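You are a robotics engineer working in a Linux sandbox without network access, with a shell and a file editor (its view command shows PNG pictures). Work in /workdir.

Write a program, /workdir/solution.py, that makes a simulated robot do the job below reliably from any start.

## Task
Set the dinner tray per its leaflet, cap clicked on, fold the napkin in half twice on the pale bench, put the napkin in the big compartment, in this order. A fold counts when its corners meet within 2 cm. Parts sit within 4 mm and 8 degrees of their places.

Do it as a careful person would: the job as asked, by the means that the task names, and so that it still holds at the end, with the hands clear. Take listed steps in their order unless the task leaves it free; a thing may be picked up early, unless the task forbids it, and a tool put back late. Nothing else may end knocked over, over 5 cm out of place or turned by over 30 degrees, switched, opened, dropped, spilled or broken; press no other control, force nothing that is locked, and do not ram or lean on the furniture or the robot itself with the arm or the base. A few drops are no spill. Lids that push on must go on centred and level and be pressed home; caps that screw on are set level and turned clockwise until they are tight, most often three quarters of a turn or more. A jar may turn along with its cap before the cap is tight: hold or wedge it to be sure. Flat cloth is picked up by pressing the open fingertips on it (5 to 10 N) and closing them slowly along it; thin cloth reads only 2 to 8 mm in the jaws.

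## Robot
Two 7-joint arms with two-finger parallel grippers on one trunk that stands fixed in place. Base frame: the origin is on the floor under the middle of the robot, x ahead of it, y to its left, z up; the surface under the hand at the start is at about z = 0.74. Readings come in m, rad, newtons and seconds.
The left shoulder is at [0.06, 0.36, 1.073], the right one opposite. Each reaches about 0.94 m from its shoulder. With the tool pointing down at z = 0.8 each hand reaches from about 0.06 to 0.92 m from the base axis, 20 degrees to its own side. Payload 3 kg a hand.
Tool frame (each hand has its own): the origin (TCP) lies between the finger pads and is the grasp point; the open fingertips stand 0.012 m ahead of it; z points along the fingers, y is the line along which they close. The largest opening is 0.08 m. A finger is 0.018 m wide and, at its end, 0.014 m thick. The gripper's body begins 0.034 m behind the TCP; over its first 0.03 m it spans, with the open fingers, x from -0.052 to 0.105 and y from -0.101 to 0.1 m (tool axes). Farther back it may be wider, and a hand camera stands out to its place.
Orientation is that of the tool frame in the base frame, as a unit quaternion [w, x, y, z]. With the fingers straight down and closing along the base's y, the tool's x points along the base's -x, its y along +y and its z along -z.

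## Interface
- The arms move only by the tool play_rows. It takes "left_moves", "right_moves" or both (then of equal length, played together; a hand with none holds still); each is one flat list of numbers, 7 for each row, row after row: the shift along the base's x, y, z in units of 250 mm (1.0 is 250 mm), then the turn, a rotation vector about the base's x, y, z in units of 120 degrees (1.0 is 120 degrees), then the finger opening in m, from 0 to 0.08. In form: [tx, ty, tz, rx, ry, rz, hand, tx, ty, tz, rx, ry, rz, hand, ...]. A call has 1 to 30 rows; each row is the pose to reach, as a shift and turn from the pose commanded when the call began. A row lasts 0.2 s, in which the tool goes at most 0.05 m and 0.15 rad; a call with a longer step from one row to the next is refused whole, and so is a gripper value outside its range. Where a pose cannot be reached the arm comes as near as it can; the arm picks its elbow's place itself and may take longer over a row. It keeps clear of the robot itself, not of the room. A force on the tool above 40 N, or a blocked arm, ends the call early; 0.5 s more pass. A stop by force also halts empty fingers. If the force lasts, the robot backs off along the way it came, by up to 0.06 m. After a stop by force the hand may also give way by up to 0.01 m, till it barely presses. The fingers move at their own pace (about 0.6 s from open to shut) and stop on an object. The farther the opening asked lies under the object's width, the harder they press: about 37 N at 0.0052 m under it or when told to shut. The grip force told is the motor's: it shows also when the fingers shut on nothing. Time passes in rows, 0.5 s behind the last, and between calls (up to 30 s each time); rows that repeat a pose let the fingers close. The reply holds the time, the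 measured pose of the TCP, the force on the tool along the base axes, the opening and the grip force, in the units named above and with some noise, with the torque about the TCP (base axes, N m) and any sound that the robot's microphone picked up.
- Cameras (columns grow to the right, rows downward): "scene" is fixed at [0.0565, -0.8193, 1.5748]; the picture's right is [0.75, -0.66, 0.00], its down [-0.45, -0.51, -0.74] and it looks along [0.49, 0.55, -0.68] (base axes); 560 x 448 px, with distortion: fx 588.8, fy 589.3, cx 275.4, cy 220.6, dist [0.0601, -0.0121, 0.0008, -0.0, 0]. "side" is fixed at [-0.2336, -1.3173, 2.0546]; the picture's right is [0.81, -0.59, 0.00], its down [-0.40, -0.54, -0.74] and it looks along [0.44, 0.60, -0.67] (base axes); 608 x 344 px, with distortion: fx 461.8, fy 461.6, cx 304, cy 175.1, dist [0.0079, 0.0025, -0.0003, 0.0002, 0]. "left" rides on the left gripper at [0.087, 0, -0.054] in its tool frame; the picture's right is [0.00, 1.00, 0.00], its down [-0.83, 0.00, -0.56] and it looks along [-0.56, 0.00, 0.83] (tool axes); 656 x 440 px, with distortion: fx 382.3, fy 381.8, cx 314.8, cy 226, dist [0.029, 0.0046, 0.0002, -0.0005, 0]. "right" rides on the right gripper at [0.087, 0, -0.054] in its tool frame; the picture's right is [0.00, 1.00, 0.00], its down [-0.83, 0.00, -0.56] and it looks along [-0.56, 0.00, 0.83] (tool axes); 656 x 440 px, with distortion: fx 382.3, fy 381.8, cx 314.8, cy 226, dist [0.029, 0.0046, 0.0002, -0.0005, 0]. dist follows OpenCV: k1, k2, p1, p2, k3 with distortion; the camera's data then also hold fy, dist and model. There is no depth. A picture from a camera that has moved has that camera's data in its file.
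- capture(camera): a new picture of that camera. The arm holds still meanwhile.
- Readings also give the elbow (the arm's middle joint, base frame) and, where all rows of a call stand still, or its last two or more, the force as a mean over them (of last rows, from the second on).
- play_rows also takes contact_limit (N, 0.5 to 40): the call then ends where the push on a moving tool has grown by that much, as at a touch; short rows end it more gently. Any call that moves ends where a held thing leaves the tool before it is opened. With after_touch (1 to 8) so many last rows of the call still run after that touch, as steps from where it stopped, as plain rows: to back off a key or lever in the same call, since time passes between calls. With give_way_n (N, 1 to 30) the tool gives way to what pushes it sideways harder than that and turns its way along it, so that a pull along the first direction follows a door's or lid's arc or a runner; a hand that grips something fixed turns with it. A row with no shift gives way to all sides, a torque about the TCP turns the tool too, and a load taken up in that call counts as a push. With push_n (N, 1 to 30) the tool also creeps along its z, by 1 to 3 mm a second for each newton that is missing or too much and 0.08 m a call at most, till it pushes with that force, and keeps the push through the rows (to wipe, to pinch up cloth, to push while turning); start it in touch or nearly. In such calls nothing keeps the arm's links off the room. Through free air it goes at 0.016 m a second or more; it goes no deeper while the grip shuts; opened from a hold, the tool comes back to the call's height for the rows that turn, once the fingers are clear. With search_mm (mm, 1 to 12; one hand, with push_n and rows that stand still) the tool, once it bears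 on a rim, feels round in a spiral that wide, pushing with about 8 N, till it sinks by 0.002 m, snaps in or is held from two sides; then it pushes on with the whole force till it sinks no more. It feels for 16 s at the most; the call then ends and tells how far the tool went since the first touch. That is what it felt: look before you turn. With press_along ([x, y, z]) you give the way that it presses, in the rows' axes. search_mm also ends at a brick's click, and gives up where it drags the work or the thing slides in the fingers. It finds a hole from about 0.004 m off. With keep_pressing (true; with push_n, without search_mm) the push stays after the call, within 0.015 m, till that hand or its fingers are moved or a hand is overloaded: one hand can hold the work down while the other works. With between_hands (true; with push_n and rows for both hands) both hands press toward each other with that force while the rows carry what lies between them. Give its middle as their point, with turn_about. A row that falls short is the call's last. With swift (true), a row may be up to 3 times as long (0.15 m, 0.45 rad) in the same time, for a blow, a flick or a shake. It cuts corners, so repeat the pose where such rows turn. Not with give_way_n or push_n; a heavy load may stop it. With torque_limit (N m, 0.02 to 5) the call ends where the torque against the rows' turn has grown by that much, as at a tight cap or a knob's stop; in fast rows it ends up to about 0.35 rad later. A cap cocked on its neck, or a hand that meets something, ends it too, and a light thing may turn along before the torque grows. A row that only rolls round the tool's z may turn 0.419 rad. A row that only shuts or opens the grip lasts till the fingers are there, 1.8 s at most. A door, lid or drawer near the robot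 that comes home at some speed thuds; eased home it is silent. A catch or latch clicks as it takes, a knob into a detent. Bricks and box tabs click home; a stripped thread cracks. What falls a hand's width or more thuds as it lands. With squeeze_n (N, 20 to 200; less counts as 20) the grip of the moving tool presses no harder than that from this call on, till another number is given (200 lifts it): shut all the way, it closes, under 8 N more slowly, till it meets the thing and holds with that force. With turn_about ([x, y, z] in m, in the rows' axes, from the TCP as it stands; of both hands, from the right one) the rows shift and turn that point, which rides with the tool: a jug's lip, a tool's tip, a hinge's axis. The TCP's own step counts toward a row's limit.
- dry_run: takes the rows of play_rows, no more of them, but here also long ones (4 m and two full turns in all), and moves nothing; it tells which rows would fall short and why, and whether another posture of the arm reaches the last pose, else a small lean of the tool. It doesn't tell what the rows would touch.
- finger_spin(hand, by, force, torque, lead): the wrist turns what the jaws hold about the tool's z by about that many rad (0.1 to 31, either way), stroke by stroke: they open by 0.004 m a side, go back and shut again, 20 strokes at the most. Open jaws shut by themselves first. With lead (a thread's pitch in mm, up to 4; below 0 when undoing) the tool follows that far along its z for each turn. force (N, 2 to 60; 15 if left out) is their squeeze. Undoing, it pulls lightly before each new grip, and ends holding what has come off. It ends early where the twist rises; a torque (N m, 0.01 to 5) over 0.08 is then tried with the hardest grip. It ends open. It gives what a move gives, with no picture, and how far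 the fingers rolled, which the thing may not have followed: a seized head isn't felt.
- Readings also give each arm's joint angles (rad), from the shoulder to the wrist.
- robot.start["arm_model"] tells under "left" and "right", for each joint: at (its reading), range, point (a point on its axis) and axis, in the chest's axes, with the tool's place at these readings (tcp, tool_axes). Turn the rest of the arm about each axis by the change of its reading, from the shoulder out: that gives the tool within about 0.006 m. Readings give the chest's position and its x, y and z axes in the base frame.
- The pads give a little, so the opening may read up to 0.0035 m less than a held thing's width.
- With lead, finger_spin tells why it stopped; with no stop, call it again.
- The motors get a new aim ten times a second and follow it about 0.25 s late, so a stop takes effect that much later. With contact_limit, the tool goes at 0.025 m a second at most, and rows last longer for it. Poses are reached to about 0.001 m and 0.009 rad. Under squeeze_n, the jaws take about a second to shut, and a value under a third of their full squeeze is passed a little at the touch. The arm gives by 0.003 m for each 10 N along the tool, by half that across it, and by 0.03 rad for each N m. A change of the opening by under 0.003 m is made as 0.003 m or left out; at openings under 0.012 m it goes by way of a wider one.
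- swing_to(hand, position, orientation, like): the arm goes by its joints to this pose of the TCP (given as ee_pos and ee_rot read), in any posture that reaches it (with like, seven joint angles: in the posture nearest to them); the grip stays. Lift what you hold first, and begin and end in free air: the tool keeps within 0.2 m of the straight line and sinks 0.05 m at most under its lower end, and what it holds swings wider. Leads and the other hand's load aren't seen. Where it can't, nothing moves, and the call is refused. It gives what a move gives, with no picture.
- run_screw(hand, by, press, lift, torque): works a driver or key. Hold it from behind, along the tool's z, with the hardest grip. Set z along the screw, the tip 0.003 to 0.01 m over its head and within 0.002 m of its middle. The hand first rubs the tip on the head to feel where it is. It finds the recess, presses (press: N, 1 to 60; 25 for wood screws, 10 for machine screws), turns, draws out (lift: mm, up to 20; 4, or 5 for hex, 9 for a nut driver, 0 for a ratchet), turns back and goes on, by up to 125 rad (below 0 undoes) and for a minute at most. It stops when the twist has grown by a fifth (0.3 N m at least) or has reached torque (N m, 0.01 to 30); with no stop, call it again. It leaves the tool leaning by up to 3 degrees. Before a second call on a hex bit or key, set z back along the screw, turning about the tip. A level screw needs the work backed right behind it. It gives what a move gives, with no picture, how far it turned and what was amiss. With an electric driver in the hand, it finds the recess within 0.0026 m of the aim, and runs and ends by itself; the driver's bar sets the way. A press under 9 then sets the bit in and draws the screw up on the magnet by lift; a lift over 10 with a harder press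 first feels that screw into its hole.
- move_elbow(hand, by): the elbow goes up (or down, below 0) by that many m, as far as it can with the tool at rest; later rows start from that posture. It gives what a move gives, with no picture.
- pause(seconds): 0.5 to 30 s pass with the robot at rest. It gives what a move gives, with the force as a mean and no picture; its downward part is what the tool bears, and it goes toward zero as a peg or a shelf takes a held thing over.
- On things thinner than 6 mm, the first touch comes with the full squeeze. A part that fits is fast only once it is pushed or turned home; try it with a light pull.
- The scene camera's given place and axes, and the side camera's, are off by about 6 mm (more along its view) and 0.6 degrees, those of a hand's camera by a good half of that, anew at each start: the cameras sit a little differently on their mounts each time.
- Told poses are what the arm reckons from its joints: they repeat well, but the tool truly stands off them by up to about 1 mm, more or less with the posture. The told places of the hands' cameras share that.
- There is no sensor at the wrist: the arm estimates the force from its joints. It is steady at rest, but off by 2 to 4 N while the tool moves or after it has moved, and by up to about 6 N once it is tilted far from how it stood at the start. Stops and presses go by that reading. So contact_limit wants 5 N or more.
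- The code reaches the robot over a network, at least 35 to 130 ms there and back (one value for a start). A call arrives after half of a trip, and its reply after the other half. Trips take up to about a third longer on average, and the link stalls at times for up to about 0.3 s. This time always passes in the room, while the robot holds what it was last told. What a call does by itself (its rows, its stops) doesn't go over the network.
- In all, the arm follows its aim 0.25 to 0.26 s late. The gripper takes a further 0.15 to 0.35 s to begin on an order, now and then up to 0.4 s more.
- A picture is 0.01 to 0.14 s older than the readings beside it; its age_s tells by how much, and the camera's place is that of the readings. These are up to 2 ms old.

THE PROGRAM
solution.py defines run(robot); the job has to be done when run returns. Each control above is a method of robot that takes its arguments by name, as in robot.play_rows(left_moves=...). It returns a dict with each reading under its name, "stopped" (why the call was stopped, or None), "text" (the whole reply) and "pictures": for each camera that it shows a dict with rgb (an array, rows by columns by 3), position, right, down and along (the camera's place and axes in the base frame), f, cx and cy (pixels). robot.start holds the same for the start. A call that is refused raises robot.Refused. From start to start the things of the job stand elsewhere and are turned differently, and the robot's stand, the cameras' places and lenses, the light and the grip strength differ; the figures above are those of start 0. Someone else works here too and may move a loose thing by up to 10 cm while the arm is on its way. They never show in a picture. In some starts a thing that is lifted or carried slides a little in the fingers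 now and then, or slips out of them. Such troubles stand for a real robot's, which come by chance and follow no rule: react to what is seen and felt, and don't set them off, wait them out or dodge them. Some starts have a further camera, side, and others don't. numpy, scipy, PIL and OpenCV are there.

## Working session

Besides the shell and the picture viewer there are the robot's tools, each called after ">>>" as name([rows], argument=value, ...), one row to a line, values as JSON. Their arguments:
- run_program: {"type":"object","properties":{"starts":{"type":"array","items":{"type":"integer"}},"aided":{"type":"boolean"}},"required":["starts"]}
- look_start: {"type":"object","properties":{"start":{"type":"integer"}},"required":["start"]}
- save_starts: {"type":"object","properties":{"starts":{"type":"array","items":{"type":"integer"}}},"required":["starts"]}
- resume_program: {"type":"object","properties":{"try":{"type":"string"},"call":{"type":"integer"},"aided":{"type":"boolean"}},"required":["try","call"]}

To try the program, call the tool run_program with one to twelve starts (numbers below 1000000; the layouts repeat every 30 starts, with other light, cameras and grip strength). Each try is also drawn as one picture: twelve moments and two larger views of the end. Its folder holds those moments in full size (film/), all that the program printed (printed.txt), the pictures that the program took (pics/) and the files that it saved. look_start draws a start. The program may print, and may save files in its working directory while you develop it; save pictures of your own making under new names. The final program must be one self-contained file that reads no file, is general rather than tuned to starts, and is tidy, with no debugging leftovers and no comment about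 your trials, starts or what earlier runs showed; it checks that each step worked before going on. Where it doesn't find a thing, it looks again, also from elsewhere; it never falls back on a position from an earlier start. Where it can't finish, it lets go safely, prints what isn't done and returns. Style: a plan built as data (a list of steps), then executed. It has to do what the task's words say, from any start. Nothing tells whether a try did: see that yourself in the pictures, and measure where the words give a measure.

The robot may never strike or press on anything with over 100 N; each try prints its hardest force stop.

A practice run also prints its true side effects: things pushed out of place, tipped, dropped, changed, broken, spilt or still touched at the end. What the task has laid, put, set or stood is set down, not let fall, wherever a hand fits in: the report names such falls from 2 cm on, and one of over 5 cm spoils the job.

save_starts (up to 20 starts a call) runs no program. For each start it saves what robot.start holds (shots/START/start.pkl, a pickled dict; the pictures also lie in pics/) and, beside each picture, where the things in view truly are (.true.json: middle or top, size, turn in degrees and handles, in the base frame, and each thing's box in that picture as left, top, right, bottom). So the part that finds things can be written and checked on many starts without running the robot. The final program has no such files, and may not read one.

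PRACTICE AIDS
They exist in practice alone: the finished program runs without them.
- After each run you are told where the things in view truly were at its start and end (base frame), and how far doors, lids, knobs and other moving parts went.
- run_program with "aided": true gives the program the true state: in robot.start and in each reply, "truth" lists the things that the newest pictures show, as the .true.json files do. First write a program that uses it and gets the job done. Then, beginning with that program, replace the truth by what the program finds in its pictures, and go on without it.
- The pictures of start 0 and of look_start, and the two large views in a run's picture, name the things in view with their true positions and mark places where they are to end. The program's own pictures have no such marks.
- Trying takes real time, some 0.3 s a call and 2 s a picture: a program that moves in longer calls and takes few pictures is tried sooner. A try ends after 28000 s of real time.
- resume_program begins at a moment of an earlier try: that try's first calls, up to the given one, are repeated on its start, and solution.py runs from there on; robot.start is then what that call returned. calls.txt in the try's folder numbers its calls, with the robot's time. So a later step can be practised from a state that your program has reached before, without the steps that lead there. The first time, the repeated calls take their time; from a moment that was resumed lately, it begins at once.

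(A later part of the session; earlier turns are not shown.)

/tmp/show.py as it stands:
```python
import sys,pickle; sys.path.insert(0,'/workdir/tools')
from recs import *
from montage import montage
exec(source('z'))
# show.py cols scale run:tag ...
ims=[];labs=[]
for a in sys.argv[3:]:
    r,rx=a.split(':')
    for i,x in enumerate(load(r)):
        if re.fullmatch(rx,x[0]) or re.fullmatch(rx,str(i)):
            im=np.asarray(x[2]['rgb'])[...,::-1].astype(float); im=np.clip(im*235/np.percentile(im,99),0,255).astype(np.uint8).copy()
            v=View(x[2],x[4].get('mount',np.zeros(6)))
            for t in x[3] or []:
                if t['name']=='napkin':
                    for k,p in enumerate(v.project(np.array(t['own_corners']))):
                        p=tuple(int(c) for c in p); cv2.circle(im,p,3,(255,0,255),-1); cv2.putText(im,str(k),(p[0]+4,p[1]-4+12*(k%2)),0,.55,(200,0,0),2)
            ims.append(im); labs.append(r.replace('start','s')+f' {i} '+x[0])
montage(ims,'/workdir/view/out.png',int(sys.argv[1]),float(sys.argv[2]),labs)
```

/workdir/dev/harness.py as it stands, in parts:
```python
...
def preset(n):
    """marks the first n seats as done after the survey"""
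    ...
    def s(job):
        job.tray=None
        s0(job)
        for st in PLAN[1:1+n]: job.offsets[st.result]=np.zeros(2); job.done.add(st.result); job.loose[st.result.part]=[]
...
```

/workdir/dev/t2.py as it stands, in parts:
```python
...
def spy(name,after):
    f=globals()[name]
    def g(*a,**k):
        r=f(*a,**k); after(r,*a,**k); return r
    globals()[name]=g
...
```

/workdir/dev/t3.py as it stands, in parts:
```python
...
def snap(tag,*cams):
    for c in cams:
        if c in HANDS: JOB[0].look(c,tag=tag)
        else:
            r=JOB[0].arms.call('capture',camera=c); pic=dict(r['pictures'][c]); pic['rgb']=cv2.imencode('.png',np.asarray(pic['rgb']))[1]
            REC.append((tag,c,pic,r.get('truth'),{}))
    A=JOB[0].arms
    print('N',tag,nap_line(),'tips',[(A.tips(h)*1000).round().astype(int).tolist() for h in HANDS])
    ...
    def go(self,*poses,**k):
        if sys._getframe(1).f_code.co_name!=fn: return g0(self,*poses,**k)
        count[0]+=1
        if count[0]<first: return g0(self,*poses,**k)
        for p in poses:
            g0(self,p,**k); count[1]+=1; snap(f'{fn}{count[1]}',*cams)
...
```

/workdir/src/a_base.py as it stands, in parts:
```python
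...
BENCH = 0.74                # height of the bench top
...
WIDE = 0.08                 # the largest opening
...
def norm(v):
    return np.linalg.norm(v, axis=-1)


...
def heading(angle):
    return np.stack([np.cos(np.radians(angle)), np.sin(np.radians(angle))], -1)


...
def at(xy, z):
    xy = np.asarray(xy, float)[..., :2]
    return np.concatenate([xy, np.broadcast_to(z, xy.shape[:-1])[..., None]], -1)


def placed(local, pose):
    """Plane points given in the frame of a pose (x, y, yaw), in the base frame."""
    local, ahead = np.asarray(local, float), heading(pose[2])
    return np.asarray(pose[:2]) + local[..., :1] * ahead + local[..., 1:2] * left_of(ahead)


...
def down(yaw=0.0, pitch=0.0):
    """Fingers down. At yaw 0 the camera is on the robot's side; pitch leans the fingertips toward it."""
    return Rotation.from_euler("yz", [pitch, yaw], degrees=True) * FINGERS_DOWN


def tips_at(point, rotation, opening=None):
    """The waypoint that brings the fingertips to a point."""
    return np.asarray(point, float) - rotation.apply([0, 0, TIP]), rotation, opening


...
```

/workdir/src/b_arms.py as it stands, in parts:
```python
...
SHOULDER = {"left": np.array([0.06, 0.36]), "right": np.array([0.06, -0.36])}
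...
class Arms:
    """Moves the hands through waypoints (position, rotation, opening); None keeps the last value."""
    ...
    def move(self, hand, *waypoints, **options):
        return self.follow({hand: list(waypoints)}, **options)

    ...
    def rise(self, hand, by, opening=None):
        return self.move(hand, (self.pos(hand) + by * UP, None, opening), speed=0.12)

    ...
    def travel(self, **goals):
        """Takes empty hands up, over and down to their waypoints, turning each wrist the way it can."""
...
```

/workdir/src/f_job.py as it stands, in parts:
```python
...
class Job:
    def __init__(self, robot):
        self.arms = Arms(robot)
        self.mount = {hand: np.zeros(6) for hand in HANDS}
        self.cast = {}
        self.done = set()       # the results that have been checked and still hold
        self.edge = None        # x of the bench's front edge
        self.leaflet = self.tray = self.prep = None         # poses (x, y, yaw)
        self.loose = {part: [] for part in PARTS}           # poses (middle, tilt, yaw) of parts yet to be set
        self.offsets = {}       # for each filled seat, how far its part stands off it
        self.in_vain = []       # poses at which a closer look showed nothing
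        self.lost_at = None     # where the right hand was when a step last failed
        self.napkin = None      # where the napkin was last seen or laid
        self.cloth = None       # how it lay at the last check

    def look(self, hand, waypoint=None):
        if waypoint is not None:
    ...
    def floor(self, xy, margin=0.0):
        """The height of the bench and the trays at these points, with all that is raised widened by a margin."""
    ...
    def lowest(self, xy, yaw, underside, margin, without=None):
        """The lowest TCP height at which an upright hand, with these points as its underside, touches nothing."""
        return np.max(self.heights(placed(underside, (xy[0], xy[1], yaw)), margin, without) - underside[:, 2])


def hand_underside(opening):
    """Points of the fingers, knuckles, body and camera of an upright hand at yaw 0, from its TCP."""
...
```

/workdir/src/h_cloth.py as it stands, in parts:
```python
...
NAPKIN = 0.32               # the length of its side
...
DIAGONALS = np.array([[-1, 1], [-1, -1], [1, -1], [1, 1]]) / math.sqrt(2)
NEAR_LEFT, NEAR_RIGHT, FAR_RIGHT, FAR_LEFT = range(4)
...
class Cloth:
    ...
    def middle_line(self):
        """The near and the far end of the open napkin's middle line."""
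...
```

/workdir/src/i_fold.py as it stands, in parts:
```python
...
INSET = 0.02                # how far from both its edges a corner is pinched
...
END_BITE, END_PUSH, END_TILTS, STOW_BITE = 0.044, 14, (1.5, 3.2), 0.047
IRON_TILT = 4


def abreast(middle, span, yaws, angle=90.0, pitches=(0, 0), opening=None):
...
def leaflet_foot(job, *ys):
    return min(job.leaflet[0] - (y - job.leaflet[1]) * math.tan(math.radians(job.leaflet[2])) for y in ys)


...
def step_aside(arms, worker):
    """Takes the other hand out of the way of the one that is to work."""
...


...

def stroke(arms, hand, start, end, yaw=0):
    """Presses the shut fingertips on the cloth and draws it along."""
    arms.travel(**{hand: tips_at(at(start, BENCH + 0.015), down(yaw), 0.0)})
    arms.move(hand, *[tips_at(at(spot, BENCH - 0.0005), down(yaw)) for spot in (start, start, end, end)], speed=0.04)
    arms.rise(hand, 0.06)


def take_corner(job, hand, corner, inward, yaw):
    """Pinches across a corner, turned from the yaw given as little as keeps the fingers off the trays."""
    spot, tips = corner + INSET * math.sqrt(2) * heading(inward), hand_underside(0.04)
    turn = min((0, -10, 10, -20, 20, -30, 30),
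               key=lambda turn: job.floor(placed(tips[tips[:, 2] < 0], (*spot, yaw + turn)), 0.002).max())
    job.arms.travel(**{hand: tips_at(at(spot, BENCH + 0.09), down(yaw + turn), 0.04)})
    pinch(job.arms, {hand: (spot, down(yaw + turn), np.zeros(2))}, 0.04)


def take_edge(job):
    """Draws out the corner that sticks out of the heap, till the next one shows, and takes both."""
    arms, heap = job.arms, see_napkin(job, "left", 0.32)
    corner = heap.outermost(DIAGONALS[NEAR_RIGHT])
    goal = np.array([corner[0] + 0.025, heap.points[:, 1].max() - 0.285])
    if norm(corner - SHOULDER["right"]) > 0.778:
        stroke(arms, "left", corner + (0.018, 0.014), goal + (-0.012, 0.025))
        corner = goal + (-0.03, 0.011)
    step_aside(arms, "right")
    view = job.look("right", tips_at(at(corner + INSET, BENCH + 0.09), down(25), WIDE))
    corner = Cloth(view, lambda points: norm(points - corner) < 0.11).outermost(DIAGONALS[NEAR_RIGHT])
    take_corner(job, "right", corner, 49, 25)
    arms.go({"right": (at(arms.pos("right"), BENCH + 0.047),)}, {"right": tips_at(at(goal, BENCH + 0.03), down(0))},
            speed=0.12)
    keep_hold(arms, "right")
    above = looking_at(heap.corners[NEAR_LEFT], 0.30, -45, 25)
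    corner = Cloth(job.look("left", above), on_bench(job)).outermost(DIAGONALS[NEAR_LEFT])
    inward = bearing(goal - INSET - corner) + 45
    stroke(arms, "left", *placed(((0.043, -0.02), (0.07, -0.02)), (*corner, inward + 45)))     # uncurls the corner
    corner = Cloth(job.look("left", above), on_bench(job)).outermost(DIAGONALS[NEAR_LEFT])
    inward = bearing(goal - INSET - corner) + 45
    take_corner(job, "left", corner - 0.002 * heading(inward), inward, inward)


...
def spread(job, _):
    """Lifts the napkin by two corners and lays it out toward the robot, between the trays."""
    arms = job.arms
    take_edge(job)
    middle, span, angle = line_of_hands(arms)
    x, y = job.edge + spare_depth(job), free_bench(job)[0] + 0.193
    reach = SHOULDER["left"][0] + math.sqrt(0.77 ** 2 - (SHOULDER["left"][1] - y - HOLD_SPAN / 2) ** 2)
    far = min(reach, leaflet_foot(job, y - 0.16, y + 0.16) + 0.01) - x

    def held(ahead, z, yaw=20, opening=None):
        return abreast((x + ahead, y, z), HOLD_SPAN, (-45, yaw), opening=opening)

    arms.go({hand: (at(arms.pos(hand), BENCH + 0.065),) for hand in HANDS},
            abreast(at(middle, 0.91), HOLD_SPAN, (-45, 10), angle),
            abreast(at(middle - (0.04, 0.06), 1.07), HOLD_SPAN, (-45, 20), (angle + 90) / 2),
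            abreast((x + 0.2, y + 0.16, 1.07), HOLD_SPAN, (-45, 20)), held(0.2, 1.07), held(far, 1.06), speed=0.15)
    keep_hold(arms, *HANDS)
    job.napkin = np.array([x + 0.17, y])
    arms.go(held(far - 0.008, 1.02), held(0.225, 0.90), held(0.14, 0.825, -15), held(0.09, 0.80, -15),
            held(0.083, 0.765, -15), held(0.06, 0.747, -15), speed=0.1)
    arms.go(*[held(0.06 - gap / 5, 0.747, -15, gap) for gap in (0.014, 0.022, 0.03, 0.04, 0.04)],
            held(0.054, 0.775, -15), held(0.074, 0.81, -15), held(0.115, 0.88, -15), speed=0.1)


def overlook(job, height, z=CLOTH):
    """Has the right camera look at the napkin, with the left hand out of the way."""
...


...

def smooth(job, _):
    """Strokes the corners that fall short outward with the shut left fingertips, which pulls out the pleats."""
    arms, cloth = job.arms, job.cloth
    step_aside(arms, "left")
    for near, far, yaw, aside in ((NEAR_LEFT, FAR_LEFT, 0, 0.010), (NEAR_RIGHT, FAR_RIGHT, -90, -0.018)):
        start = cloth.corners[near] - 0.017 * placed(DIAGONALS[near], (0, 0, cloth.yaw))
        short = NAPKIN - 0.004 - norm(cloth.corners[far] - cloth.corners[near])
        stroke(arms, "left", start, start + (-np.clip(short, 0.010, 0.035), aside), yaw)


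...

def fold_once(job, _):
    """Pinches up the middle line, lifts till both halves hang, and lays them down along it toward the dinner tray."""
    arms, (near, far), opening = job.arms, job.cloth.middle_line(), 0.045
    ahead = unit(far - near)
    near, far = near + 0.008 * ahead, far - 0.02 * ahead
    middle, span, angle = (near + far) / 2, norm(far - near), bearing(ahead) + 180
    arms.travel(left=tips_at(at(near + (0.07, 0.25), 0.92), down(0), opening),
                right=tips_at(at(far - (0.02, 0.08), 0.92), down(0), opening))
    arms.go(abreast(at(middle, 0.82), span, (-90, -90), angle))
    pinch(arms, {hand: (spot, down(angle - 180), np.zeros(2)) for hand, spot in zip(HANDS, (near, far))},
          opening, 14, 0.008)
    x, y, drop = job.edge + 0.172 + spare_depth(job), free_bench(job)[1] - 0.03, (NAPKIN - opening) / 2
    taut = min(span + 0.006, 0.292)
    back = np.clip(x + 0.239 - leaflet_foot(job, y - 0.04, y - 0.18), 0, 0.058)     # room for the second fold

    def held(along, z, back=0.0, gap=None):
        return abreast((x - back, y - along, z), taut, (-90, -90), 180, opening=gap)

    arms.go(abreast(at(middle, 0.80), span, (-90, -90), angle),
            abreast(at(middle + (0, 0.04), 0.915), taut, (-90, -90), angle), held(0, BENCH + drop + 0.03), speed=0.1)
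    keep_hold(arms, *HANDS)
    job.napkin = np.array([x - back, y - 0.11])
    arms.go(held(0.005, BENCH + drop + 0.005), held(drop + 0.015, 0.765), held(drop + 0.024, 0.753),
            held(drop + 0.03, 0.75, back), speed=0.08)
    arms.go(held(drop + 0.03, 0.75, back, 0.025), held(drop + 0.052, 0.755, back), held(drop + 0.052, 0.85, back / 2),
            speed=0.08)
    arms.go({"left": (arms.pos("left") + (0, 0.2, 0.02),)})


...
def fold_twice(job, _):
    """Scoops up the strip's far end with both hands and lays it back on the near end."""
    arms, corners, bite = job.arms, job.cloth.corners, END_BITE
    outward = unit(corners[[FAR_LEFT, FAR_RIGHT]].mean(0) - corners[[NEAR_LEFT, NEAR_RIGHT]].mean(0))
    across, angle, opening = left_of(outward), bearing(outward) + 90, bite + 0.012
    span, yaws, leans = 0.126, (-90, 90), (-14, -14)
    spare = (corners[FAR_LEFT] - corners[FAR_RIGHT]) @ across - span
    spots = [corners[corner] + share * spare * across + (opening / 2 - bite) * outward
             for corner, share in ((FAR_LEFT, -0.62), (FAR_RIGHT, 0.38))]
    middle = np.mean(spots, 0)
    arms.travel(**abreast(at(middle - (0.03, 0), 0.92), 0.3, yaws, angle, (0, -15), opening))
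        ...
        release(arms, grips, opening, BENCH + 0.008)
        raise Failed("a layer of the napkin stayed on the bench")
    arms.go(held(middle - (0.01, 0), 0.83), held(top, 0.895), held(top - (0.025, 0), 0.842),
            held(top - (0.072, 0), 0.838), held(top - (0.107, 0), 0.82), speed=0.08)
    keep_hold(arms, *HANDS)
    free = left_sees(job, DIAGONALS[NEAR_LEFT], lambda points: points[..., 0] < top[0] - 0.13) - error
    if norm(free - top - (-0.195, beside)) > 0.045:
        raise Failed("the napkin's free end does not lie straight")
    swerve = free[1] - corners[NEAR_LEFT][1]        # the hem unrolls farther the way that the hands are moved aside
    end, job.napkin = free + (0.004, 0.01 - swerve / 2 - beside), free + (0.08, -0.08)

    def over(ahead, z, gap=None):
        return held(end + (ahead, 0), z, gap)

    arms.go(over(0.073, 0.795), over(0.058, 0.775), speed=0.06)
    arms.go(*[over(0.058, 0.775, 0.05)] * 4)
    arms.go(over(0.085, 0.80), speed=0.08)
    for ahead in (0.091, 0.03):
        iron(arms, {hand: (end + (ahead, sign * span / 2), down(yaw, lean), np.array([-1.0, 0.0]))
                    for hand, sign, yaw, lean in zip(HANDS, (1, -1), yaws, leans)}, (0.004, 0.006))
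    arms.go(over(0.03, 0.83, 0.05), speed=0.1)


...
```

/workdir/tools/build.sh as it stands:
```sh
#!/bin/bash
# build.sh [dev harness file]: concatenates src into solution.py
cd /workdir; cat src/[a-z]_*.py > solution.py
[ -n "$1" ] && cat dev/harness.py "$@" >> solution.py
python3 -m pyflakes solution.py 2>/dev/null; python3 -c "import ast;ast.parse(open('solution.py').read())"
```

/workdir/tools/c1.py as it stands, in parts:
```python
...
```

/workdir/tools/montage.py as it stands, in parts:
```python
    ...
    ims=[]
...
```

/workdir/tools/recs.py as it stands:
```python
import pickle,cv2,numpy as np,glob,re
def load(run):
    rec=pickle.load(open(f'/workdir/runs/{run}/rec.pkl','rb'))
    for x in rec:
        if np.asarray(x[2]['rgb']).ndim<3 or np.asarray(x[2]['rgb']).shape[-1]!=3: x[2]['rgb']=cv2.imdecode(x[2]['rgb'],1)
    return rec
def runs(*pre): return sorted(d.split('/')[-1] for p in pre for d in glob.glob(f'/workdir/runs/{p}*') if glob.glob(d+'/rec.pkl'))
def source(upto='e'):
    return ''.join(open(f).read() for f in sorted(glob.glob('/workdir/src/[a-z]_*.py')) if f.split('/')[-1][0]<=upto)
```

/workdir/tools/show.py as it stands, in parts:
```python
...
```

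```bash
cd /workdir && head -20 tools/rel.py; python3 tools/rel.py 113 released; python3 tools/show.py 5 0.4 "113_start39:(released|iron)" 113_start39:left_sees "113_start44:(released|iron)"  113_start44:left_sees "113_start41:(released|iron)" 113_start41:left_sees
```

```text
import sys,glob,ast,numpy as np
for d in sorted(glob.glob(f'/workdir/runs/{sys.argv[1]}_*')):
    for l in open(d+'/log.txt'):
        if l.startswith('N '+sys.argv[2]) and '[[' in l:
            C=np.array(ast.literal_eval(l[l.index('[['):l.index(']]')+2])); print(d[-3:].replace('t',' '),C[0].tolist(),str((C[1:]-C[0]).tolist()).replace(' ',''))
 32 [409, -73, 741] [[4,-10,0],[29,-7,18],[24,-3,19]]
 33 [472, -39, 741] [[7,-13,3],[68,-16,4],[65,-12,8]]
 36 [463, -66, 741] [[4,-10,0],[37,-6,22],[26,0,20]]
 38 [470, -56, 746] [[4,-10,-5],[31,-3,15],[25,2,15]]
 39 [467, -83, 741] [[4,-19,0],[68,11,5],[74,11,20]]
 41 [465, -44, 741] [[7,-10,0],[27,-3,17],[23,0,18]]
 44 [468, -89, 741] [[4,-11,1],[60,5,3],[56,7,22]]
 47 [411, -75, 745] [[22,-22,1],[41,-8,23],[32,-4,26]]
 50 [520, -26, 750] [[-1,-9,-9],[26,-13,12],[13,-6,11]]
```

View /workdir/view/out.png

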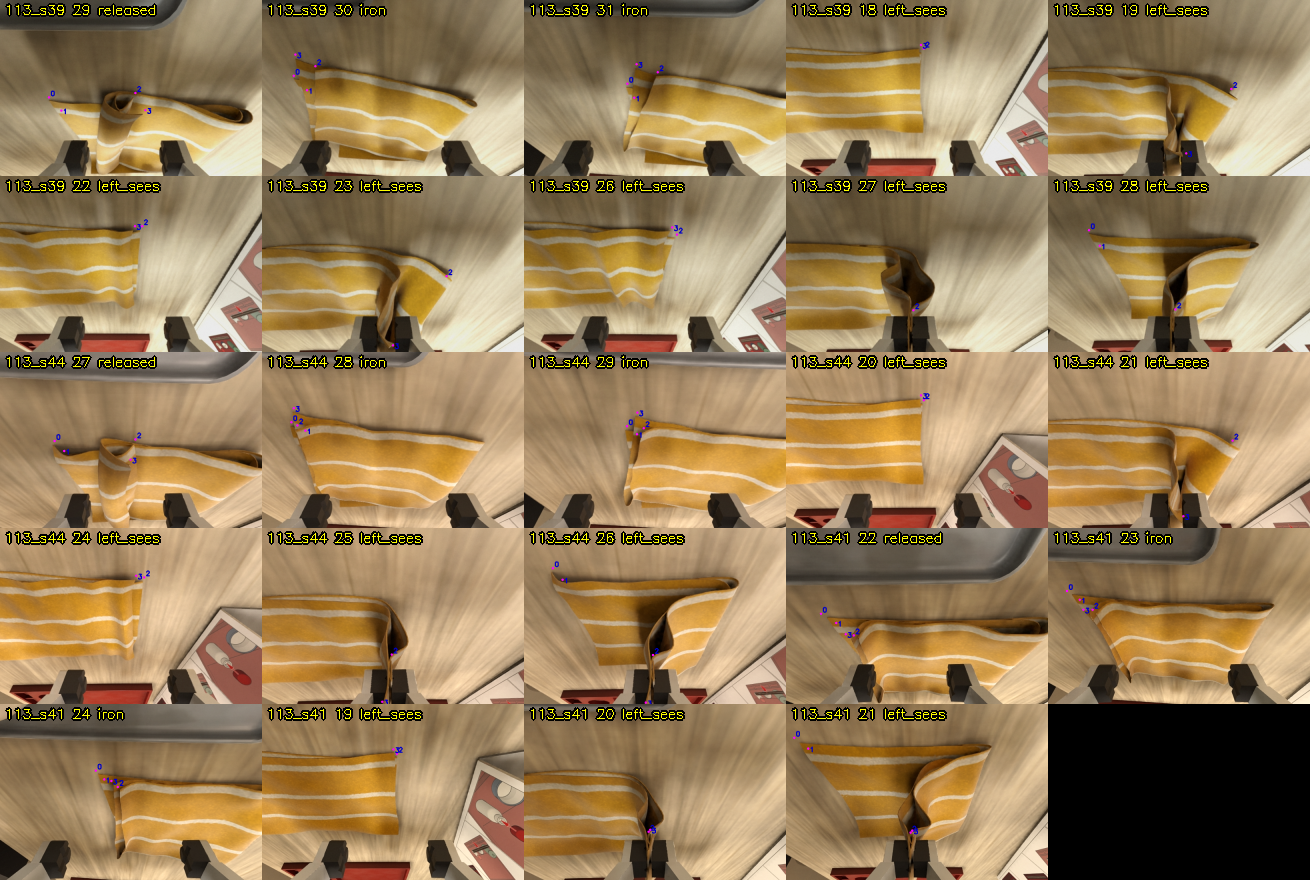

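```bash
cd /workdir && cat > tools/ly.py <<'E'
import sys,re,glob,ast,numpy as np
# sideways bookkeeping of fold 2 (last attempt)
for pre in sys.argv[1:]:
  for d in sorted(glob.glob(f'/workdir/runs/{pre}_*')):
    L=open(d+'/log.txt').read().split('\n'); s=[i for i,l in enumerate(L) if l.startswith('STEP') and ' fold_twice call' in l]
    if not s: continue
    H=None;rows=[];seen=[]
    for l in L[s[-1]:]:
        m=re.search(r'l\[\d+\] (\[.*?\]).*?o=([\d.]+).*r\[\d+\] (\[.*?\])',l)
        if m: H=np.array(ast.literal_eval(m[1]))*1000;R=np.array(ast.literal_eval(m[3]))*1000
        if l.startswith('C left sees'): seen.append(np.array([float(v) for v in l[l.index('[')+1:-1].split()])*1000)
        if l.startswith('N ') and '[[' in l: rows.append((np.array(ast.literal_eval(l[l.index('[['):l.index(']]')+2])),H,R))
        if 'press_hem' in l: break
    if len(rows)<6: continue
    C0,H0,R0=rows[0];C1,H1,_=rows[1];C2,H2,_=rows[2];C3,H3,_=rows[3];C5=rows[5][0]
    f=lambda v:str(np.round(v[:2]).astype(int)).replace('  ',' ')
    print(d[-9:].replace('start','s'),len(s),'yaw',round(np.degrees(np.arctan2(*(C0[3]-C0[0])[1::-1])),1),'c3-h0',f(C0[3]-H0),'h1-h0',f(H1-H0),'c3-h2',f(C2[3]-H2),'c0 swerve',round(C2[0,1]-C0[0,1]),'free-c0',f(seen[2]-C2[0,:2]),'err',f(seen[0]-C0[3,:2]),'h3-h2',f(H3-H2),'h3-c0',f(H3-C3[0]),'c3-h3',f(C5[3]-H3),'c3-c0',f(C5[3]-C5[0]))
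E
python3 tools/ly.py 113
```

```text
3_s32 1 yaw 0.8 c3-h0 [ 4 12] h1-h0 [-66 -6] c3-h2 [ 3 14] c0 swerve 18 free-c0 [ 3 -5] err [ 4 -6] h3-h2 [-31 16] h3-c0 [ 67 -15] c3-h3 [-39 18] c3-c0 [19 -3]
3_s33 1 yaw 0.5 c3-h0 [ 6 15] h1-h0 [-66 -5] c3-h2 [ 0 18] c0 swerve 34 free-c0 [-1 3] err [1 3] h3-h2 [-27 24] h3-c0 [ 64 -25] c3-h3 [-49 15] c3-c0 [ 9 -18]
3_s36 1 yaw 0.0 c3-h0 [ 9 13] h1-h0 [-67 -4] c3-h2 [ 2 16] c0 swerve 24 free-c0 [2 5] err [0 6] h3-h2 [-35 23] h3-c0 [ 64 -19] c3-h3 [-42 12] c3-c0 [15 -2]
3_s38 1 yaw 0.0 c3-h0 [ 8 13] h1-h0 [-66 -5] c3-h2 [ 1 14] c0 swerve 18 free-c0 [-2 -5] err [ 2 -4] h3-h2 [-36 17] h3-c0 [ 59 -17] c3-h3 [-37 16] c3-c0 [15 0]
3_s39 3 yaw 0.0 c3-h0 [21 10] h1-h0 [-66 -4] c3-h2 [-1 11] c0 swerve -2 free-c0 [-2 0] err [ 1 -5] h3-h2 [-18 11] h3-c0 [62 -3] c3-h3 [-43 23] c3-c0 [10 23]
3_s41 1 yaw 0.4 c3-h0 [ 6 12] h1-h0 [-67 -6] c3-h2 [ 2 15] c0 swerve 15 free-c0 [ 2 -2] err [ 4 -2] h3-h2 [-33 15] h3-c0 [ 64 -15] c3-h3 [-41 15] c3-c0 [14 -1]
3_s44 2 yaw -0.2 c3-h0 [ 9 15] h1-h0 [-66 -4] c3-h2 [-4 18] c0 swerve 5 free-c0 [-5 -5] err [ 9 -7] h3-h2 [-32 14] h3-c0 [ 55 -12] c3-h3 [-43 25] c3-c0 [10 15]
3_s47 1 yaw -0.4 c3-h0 [ 5 12] h1-h0 [-67 -4] c3-h2 [ 1 14] c0 swerve 17 free-c0 [-1 0] err [ 8 -3] h3-h2 [-39 22] h3-c0 [ 60 -13] c3-h3 [-40  7] c3-c0 [12 0]
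3_s50 1 yaw 0.4 c3-h0 [ 8 14] h1-h0 [-66 -5] c3-h2 [ 2 16] c0 swerve 23 free-c0 [-8 5] err [2 8] h3-h2 [-36 18] h3-c0 [ 55 -20] c3-h3 [-41 16] c3-c0 [ 6 -5]
```

```bash
cd /workdir && cp -r src /tmp/src_113 && python3 - <<'E'
import re
p='src/i_fold.py'; s=open(p).read()
def rep(a,b):
    global s
    assert s.count(a)==1,a
    s=s.replace(a,b)
rep('''def stroke(arms, hand, start, end, yaw=0):
    """Presses the shut fingertips on the cloth and draws it along."""
    arms.travel(**{hand: tips_at(at(start, BENCH + 0.015), down(yaw), 0.0)})
    arms.move(hand, *[tips_at(at(spot, BENCH - 0.0005), down(yaw)) for spot in (start, start, end, end)], speed=0.04)
    arms.rise(hand, 0.06)
''','''def stroke(arms, hand, start, end, yaw=0, pitch=0, opening=0.0):
    """Presses the fingertips on the cloth and draws it along."""
    rotation, z = down(yaw, pitch), BENCH - 0.0005 + 0.005 * math.sin(math.radians(pitch))
    step_aside(arms, hand)
    arms.travel(**{hand: tips_at(at(start, BENCH + 0.015), rotation, opening)})
    arms.move(hand, *[tips_at(at(spot, z), rotation) for spot in (start, start, end, end)], speed=0.04)
    arms.rise(hand, 0.06)
''')
rep('''    """Pinches across a corner, turned from the yaw given as little as keeps the fingers off the trays."""
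    spot, tips = corner + INSET * math.sqrt(2) * heading(inward), hand_underside(0.04)
    turn = min((0, -10, 10, -20, 20, -30, 30),
               key=lambda turn: job.floor(placed(tips[tips[:, 2] < 0], (*spot, yaw + turn)), 0.002).max())
''','''    """Pinches across a corner, turned from the yaw given as little as keeps the hand off trays and leaflet."""
    spot = corner + INSET * math.sqrt(2) * heading(inward)
    turn = min((0, -10, 10, -20, 20, -30, 30), key=lambda turn: job.lowest(spot, yaw + turn, hand_underside(0.04), 0.003))
''')
rep('''    if norm(corner - SHOULDER["right"]) > 0.778:
        stroke(arms, "left", corner + (0.018, 0.014), goal + (-0.012, 0.025))
        corner = goal + (-0.03, 0.011)
''','''    stroke(arms, "left", corner + (0.018, 0.014), goal + (-0.012, 0.025))
    corner = goal + (-0.03, 0.011)
''')
rep('''    stroke(arms, "left", *placed(((0.043, -0.02), (0.07, -0.02)), (*corner, inward + 45)))     # uncurls the corner
''','''    stroke(arms, "left", *placed(((0.043, -0.02), (0.075, -0.02)), (*corner, inward + 45)))    # uncurls the corner
''')
# stroke must not send a holding hand away
rep('''    step_aside(arms, hand)
    arms.travel(**{hand: tips_at(at(start''','''    arms.travel(**{hand: tips_at(at(start''')
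rep("leaflet_foot(job, y - 0.16, y + 0.16) + 0.01) - x","leaflet_foot(job, y - 0.16, y + 0.16) - 0.008) - x")
rep("arms.go(held(far - 0.008, 1.02),","arms.go(held(far - 0.03, 1.025),")
rep("held(0.2, 1.07), held(far, 1.06), speed","held(0.2, 1.07), held(far, 1.065), speed")
a=s.index('def smooth(job'); b=s.index('def fold_once')
s=s[:a]+'''def make_room(job, far, spare):
    """Draws the napkin by its far end till, lying flat, it has this much to spare at the bench's edge."""
    shift = min(job.edge + NAPKIN + spare, leaflet_foot(job, far[1] - 0.16, far[1] + 0.16) - 0.006) - far[0]
    if shift > 0.006:
        step_aside(job.arms, "right")
        stroke(job.arms, "right", far - (0.025, 0), far + (shift - 0.025, 0), 0, 15, WIDE)
        job.napkin = far + (shift - NAPKIN / 2, 0)
        overlook(job, 0.42)


def hang_over(job):
    """Lets the near hem hang over the bench's edge, where what is tucked under it falls open, and draws it back."""
    near, far = job.cloth.middle_line()
    shift = near[0] - job.edge + 0.04
    step_aside(job.arms, "left")
    stroke(job.arms, "left", near + (0.06, 0), near + (0.06 - shift, 0), opening=WIDE)
    make_room(job, far - (shift, 0), 0.028)


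def lengths(cloth):
    """How long the open napkin is along its right side, its middle and its left side, and how wide near and far."""
    near, right, far, left = cloth.sides
    return np.array([right, norm(np.subtract(*cloth.middle_line())), left]), np.array([near, far])


def smooth(job, _):
    """Strokes the near corners outward with the shut left fingertips, which pulls out the pleats."""
    job.smoothed += 1
    if job.smoothed % 2 == 0 and lengths(job.cloth)[0].min() < FLAT:
        hang_over(job)
    else:
        make_room(job, job.cloth.middle_line()[1], 0.024)
    cloth = job.cloth
    step_aside(job.arms, "left")
    for near, far, yaw, aside in ((NEAR_LEFT, FAR_LEFT, 0, 0.010), (NEAR_RIGHT, FAR_RIGHT, -90, -0.018)):
        start = cloth.corners[near] - 0.017 * placed(DIAGONALS[near], (0, 0, cloth.yaw))
        short = NAPKIN - 0.004 - norm(cloth.corners[far] - cloth.corners[near])
        pull = min(np.clip(short, 0.008, 0.035), start[0] - job.edge - 0.01)
        stroke(job.arms, "left", start, start + (-pull, aside), yaw)
    make_room(job, overlook(job, 0.42).middle_line()[1], 0.016)


def check_smooth(job, result):
    if min(np.concatenate(lengths(job.cloth))) > FLAT - 0.008 * max(job.smoothed - 2, 0):
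        job.done.add(result)


'''+s[b:]
rep("IRON_TILT = 4\n","IRON_TILT = 4\nFLAT = 0.309                # what the open napkin measures at least, each way, when it lies flat\n")
rep('''    swerve = free[1] - corners[NEAR_LEFT][1]        # the hem unrolls farther the way that the hands are moved aside
    end, job.napkin = free + (0.004, 0.01 - swerve / 2 - beside), free + (0.08, -0.08)''','''    swerve = free[1] - corners[NEAR_LEFT][1]
    end, job.napkin = free + (-0.007, swerve / 4 - beside), free + (0.08, -0.08)''')
rep("for ahead in (0.091, 0.03):","for ahead in (0.095, 0.03):")
rep("corners, bite = job.arms, job.cloth.corners, END_BITE","corners, bite = job.arms, job.cloth.corners, END_BITE")
open(p,'w').write(s)
p='src/f_job.py'; s=open(p).read()
rep("        self.cloth = None       # how it lay at the last check\n","        self.cloth = None       # how it lay at the last check\n        self.smoothed = 0       # how often it has been smoothed\n")
open(p,'w').write(s)
E
cat > dev/x.py <<'E'
preset(7)
spy('iron',lambda r,*a: snap('iron','left'))
spy('hang_over',lambda r,*a: print('HANG'))
_g=Arms.go
def _go(self,*poses,**k):
    _g(self,*poses,**k)
    if sys._getframe(1).f_code.co_name=='fold_twice' and len(poses)==4 and not k: snap('released','left')
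Arms.go=_go
E
tools/build.sh dev/t2.py dev/t3.py dev/x.py; cat tools/sum.py
```

```text
import sys,re,glob
for pre in sys.argv[1:]:
  for d in sorted(glob.glob(f'/workdir/runs/{pre}*/log.txt'),key=lambda d:int(d.split('start')[-1].split('/')[0])):
    out=[]; step=''; last=None; C=''
    L=open(d).read().split('\n')
    def flush():
        if last and step.startswith('check'):
            g=dict(re.findall(r'(d\d\d|open) ([\d.]+)',last)); s=step[6:]
            if s in('spread','smooth'): out.append(f"{s[:2]} {g['open']}/{C}")
            elif s in('fold_once','creased'): out.append(f"F1 {g['d01']},{g['d23']}")
            else: out.append(f"{'F2' if s=='fold_twice' else 'END' if s=='stowed' else s[:2]} {max(int(v) for k,v in g.items() if k!='open')}")
    for l in L:
        if l.startswith('STEP'): flush(); step=l.split(' call')[0].split()[-1]; last=None
        elif l.startswith('N [['): last=l
        elif l.startswith('C ') and len(l.split())>3: C=l.split()[3][1:4]
        elif l.startswith('V '): out.append(l)
        elif l.startswith('P '): pass
        elif re.match(r'[a-z].*: |Not done|[A-Za-z]*Error',l): flush(); last=None; out.append('!'+(step+':'+l.split(': ',1)[-1])[:70])
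    flush()
    print(d.split('/')[-2].replace('start','s'),'; '.join(out))
```

```bash
cd /workdir && python3 - <<'E'
p='src/i_fold.py'; s=open(p).read()
s=s.replace("if min(np.concatenate(lengths(job.cloth))) >","if min(np.concatenate(lengths(overlook(job, 0.42)))) >").replace("hand_underside(0.04), 0.003))","hand_underside(0.04), 0.004))")
open(p,'w').write(s)
p='tools/sum.py'; s=open(p).read()
s=s.replace("elif l.startswith('V '): out.append(l)","elif l.startswith(('V ','HANG')): out.append(l)")
open(p,'w').write(s)
E
tools/build.sh dev/t2.py dev/t3.py dev/x.py
```

```text
(no output)
```

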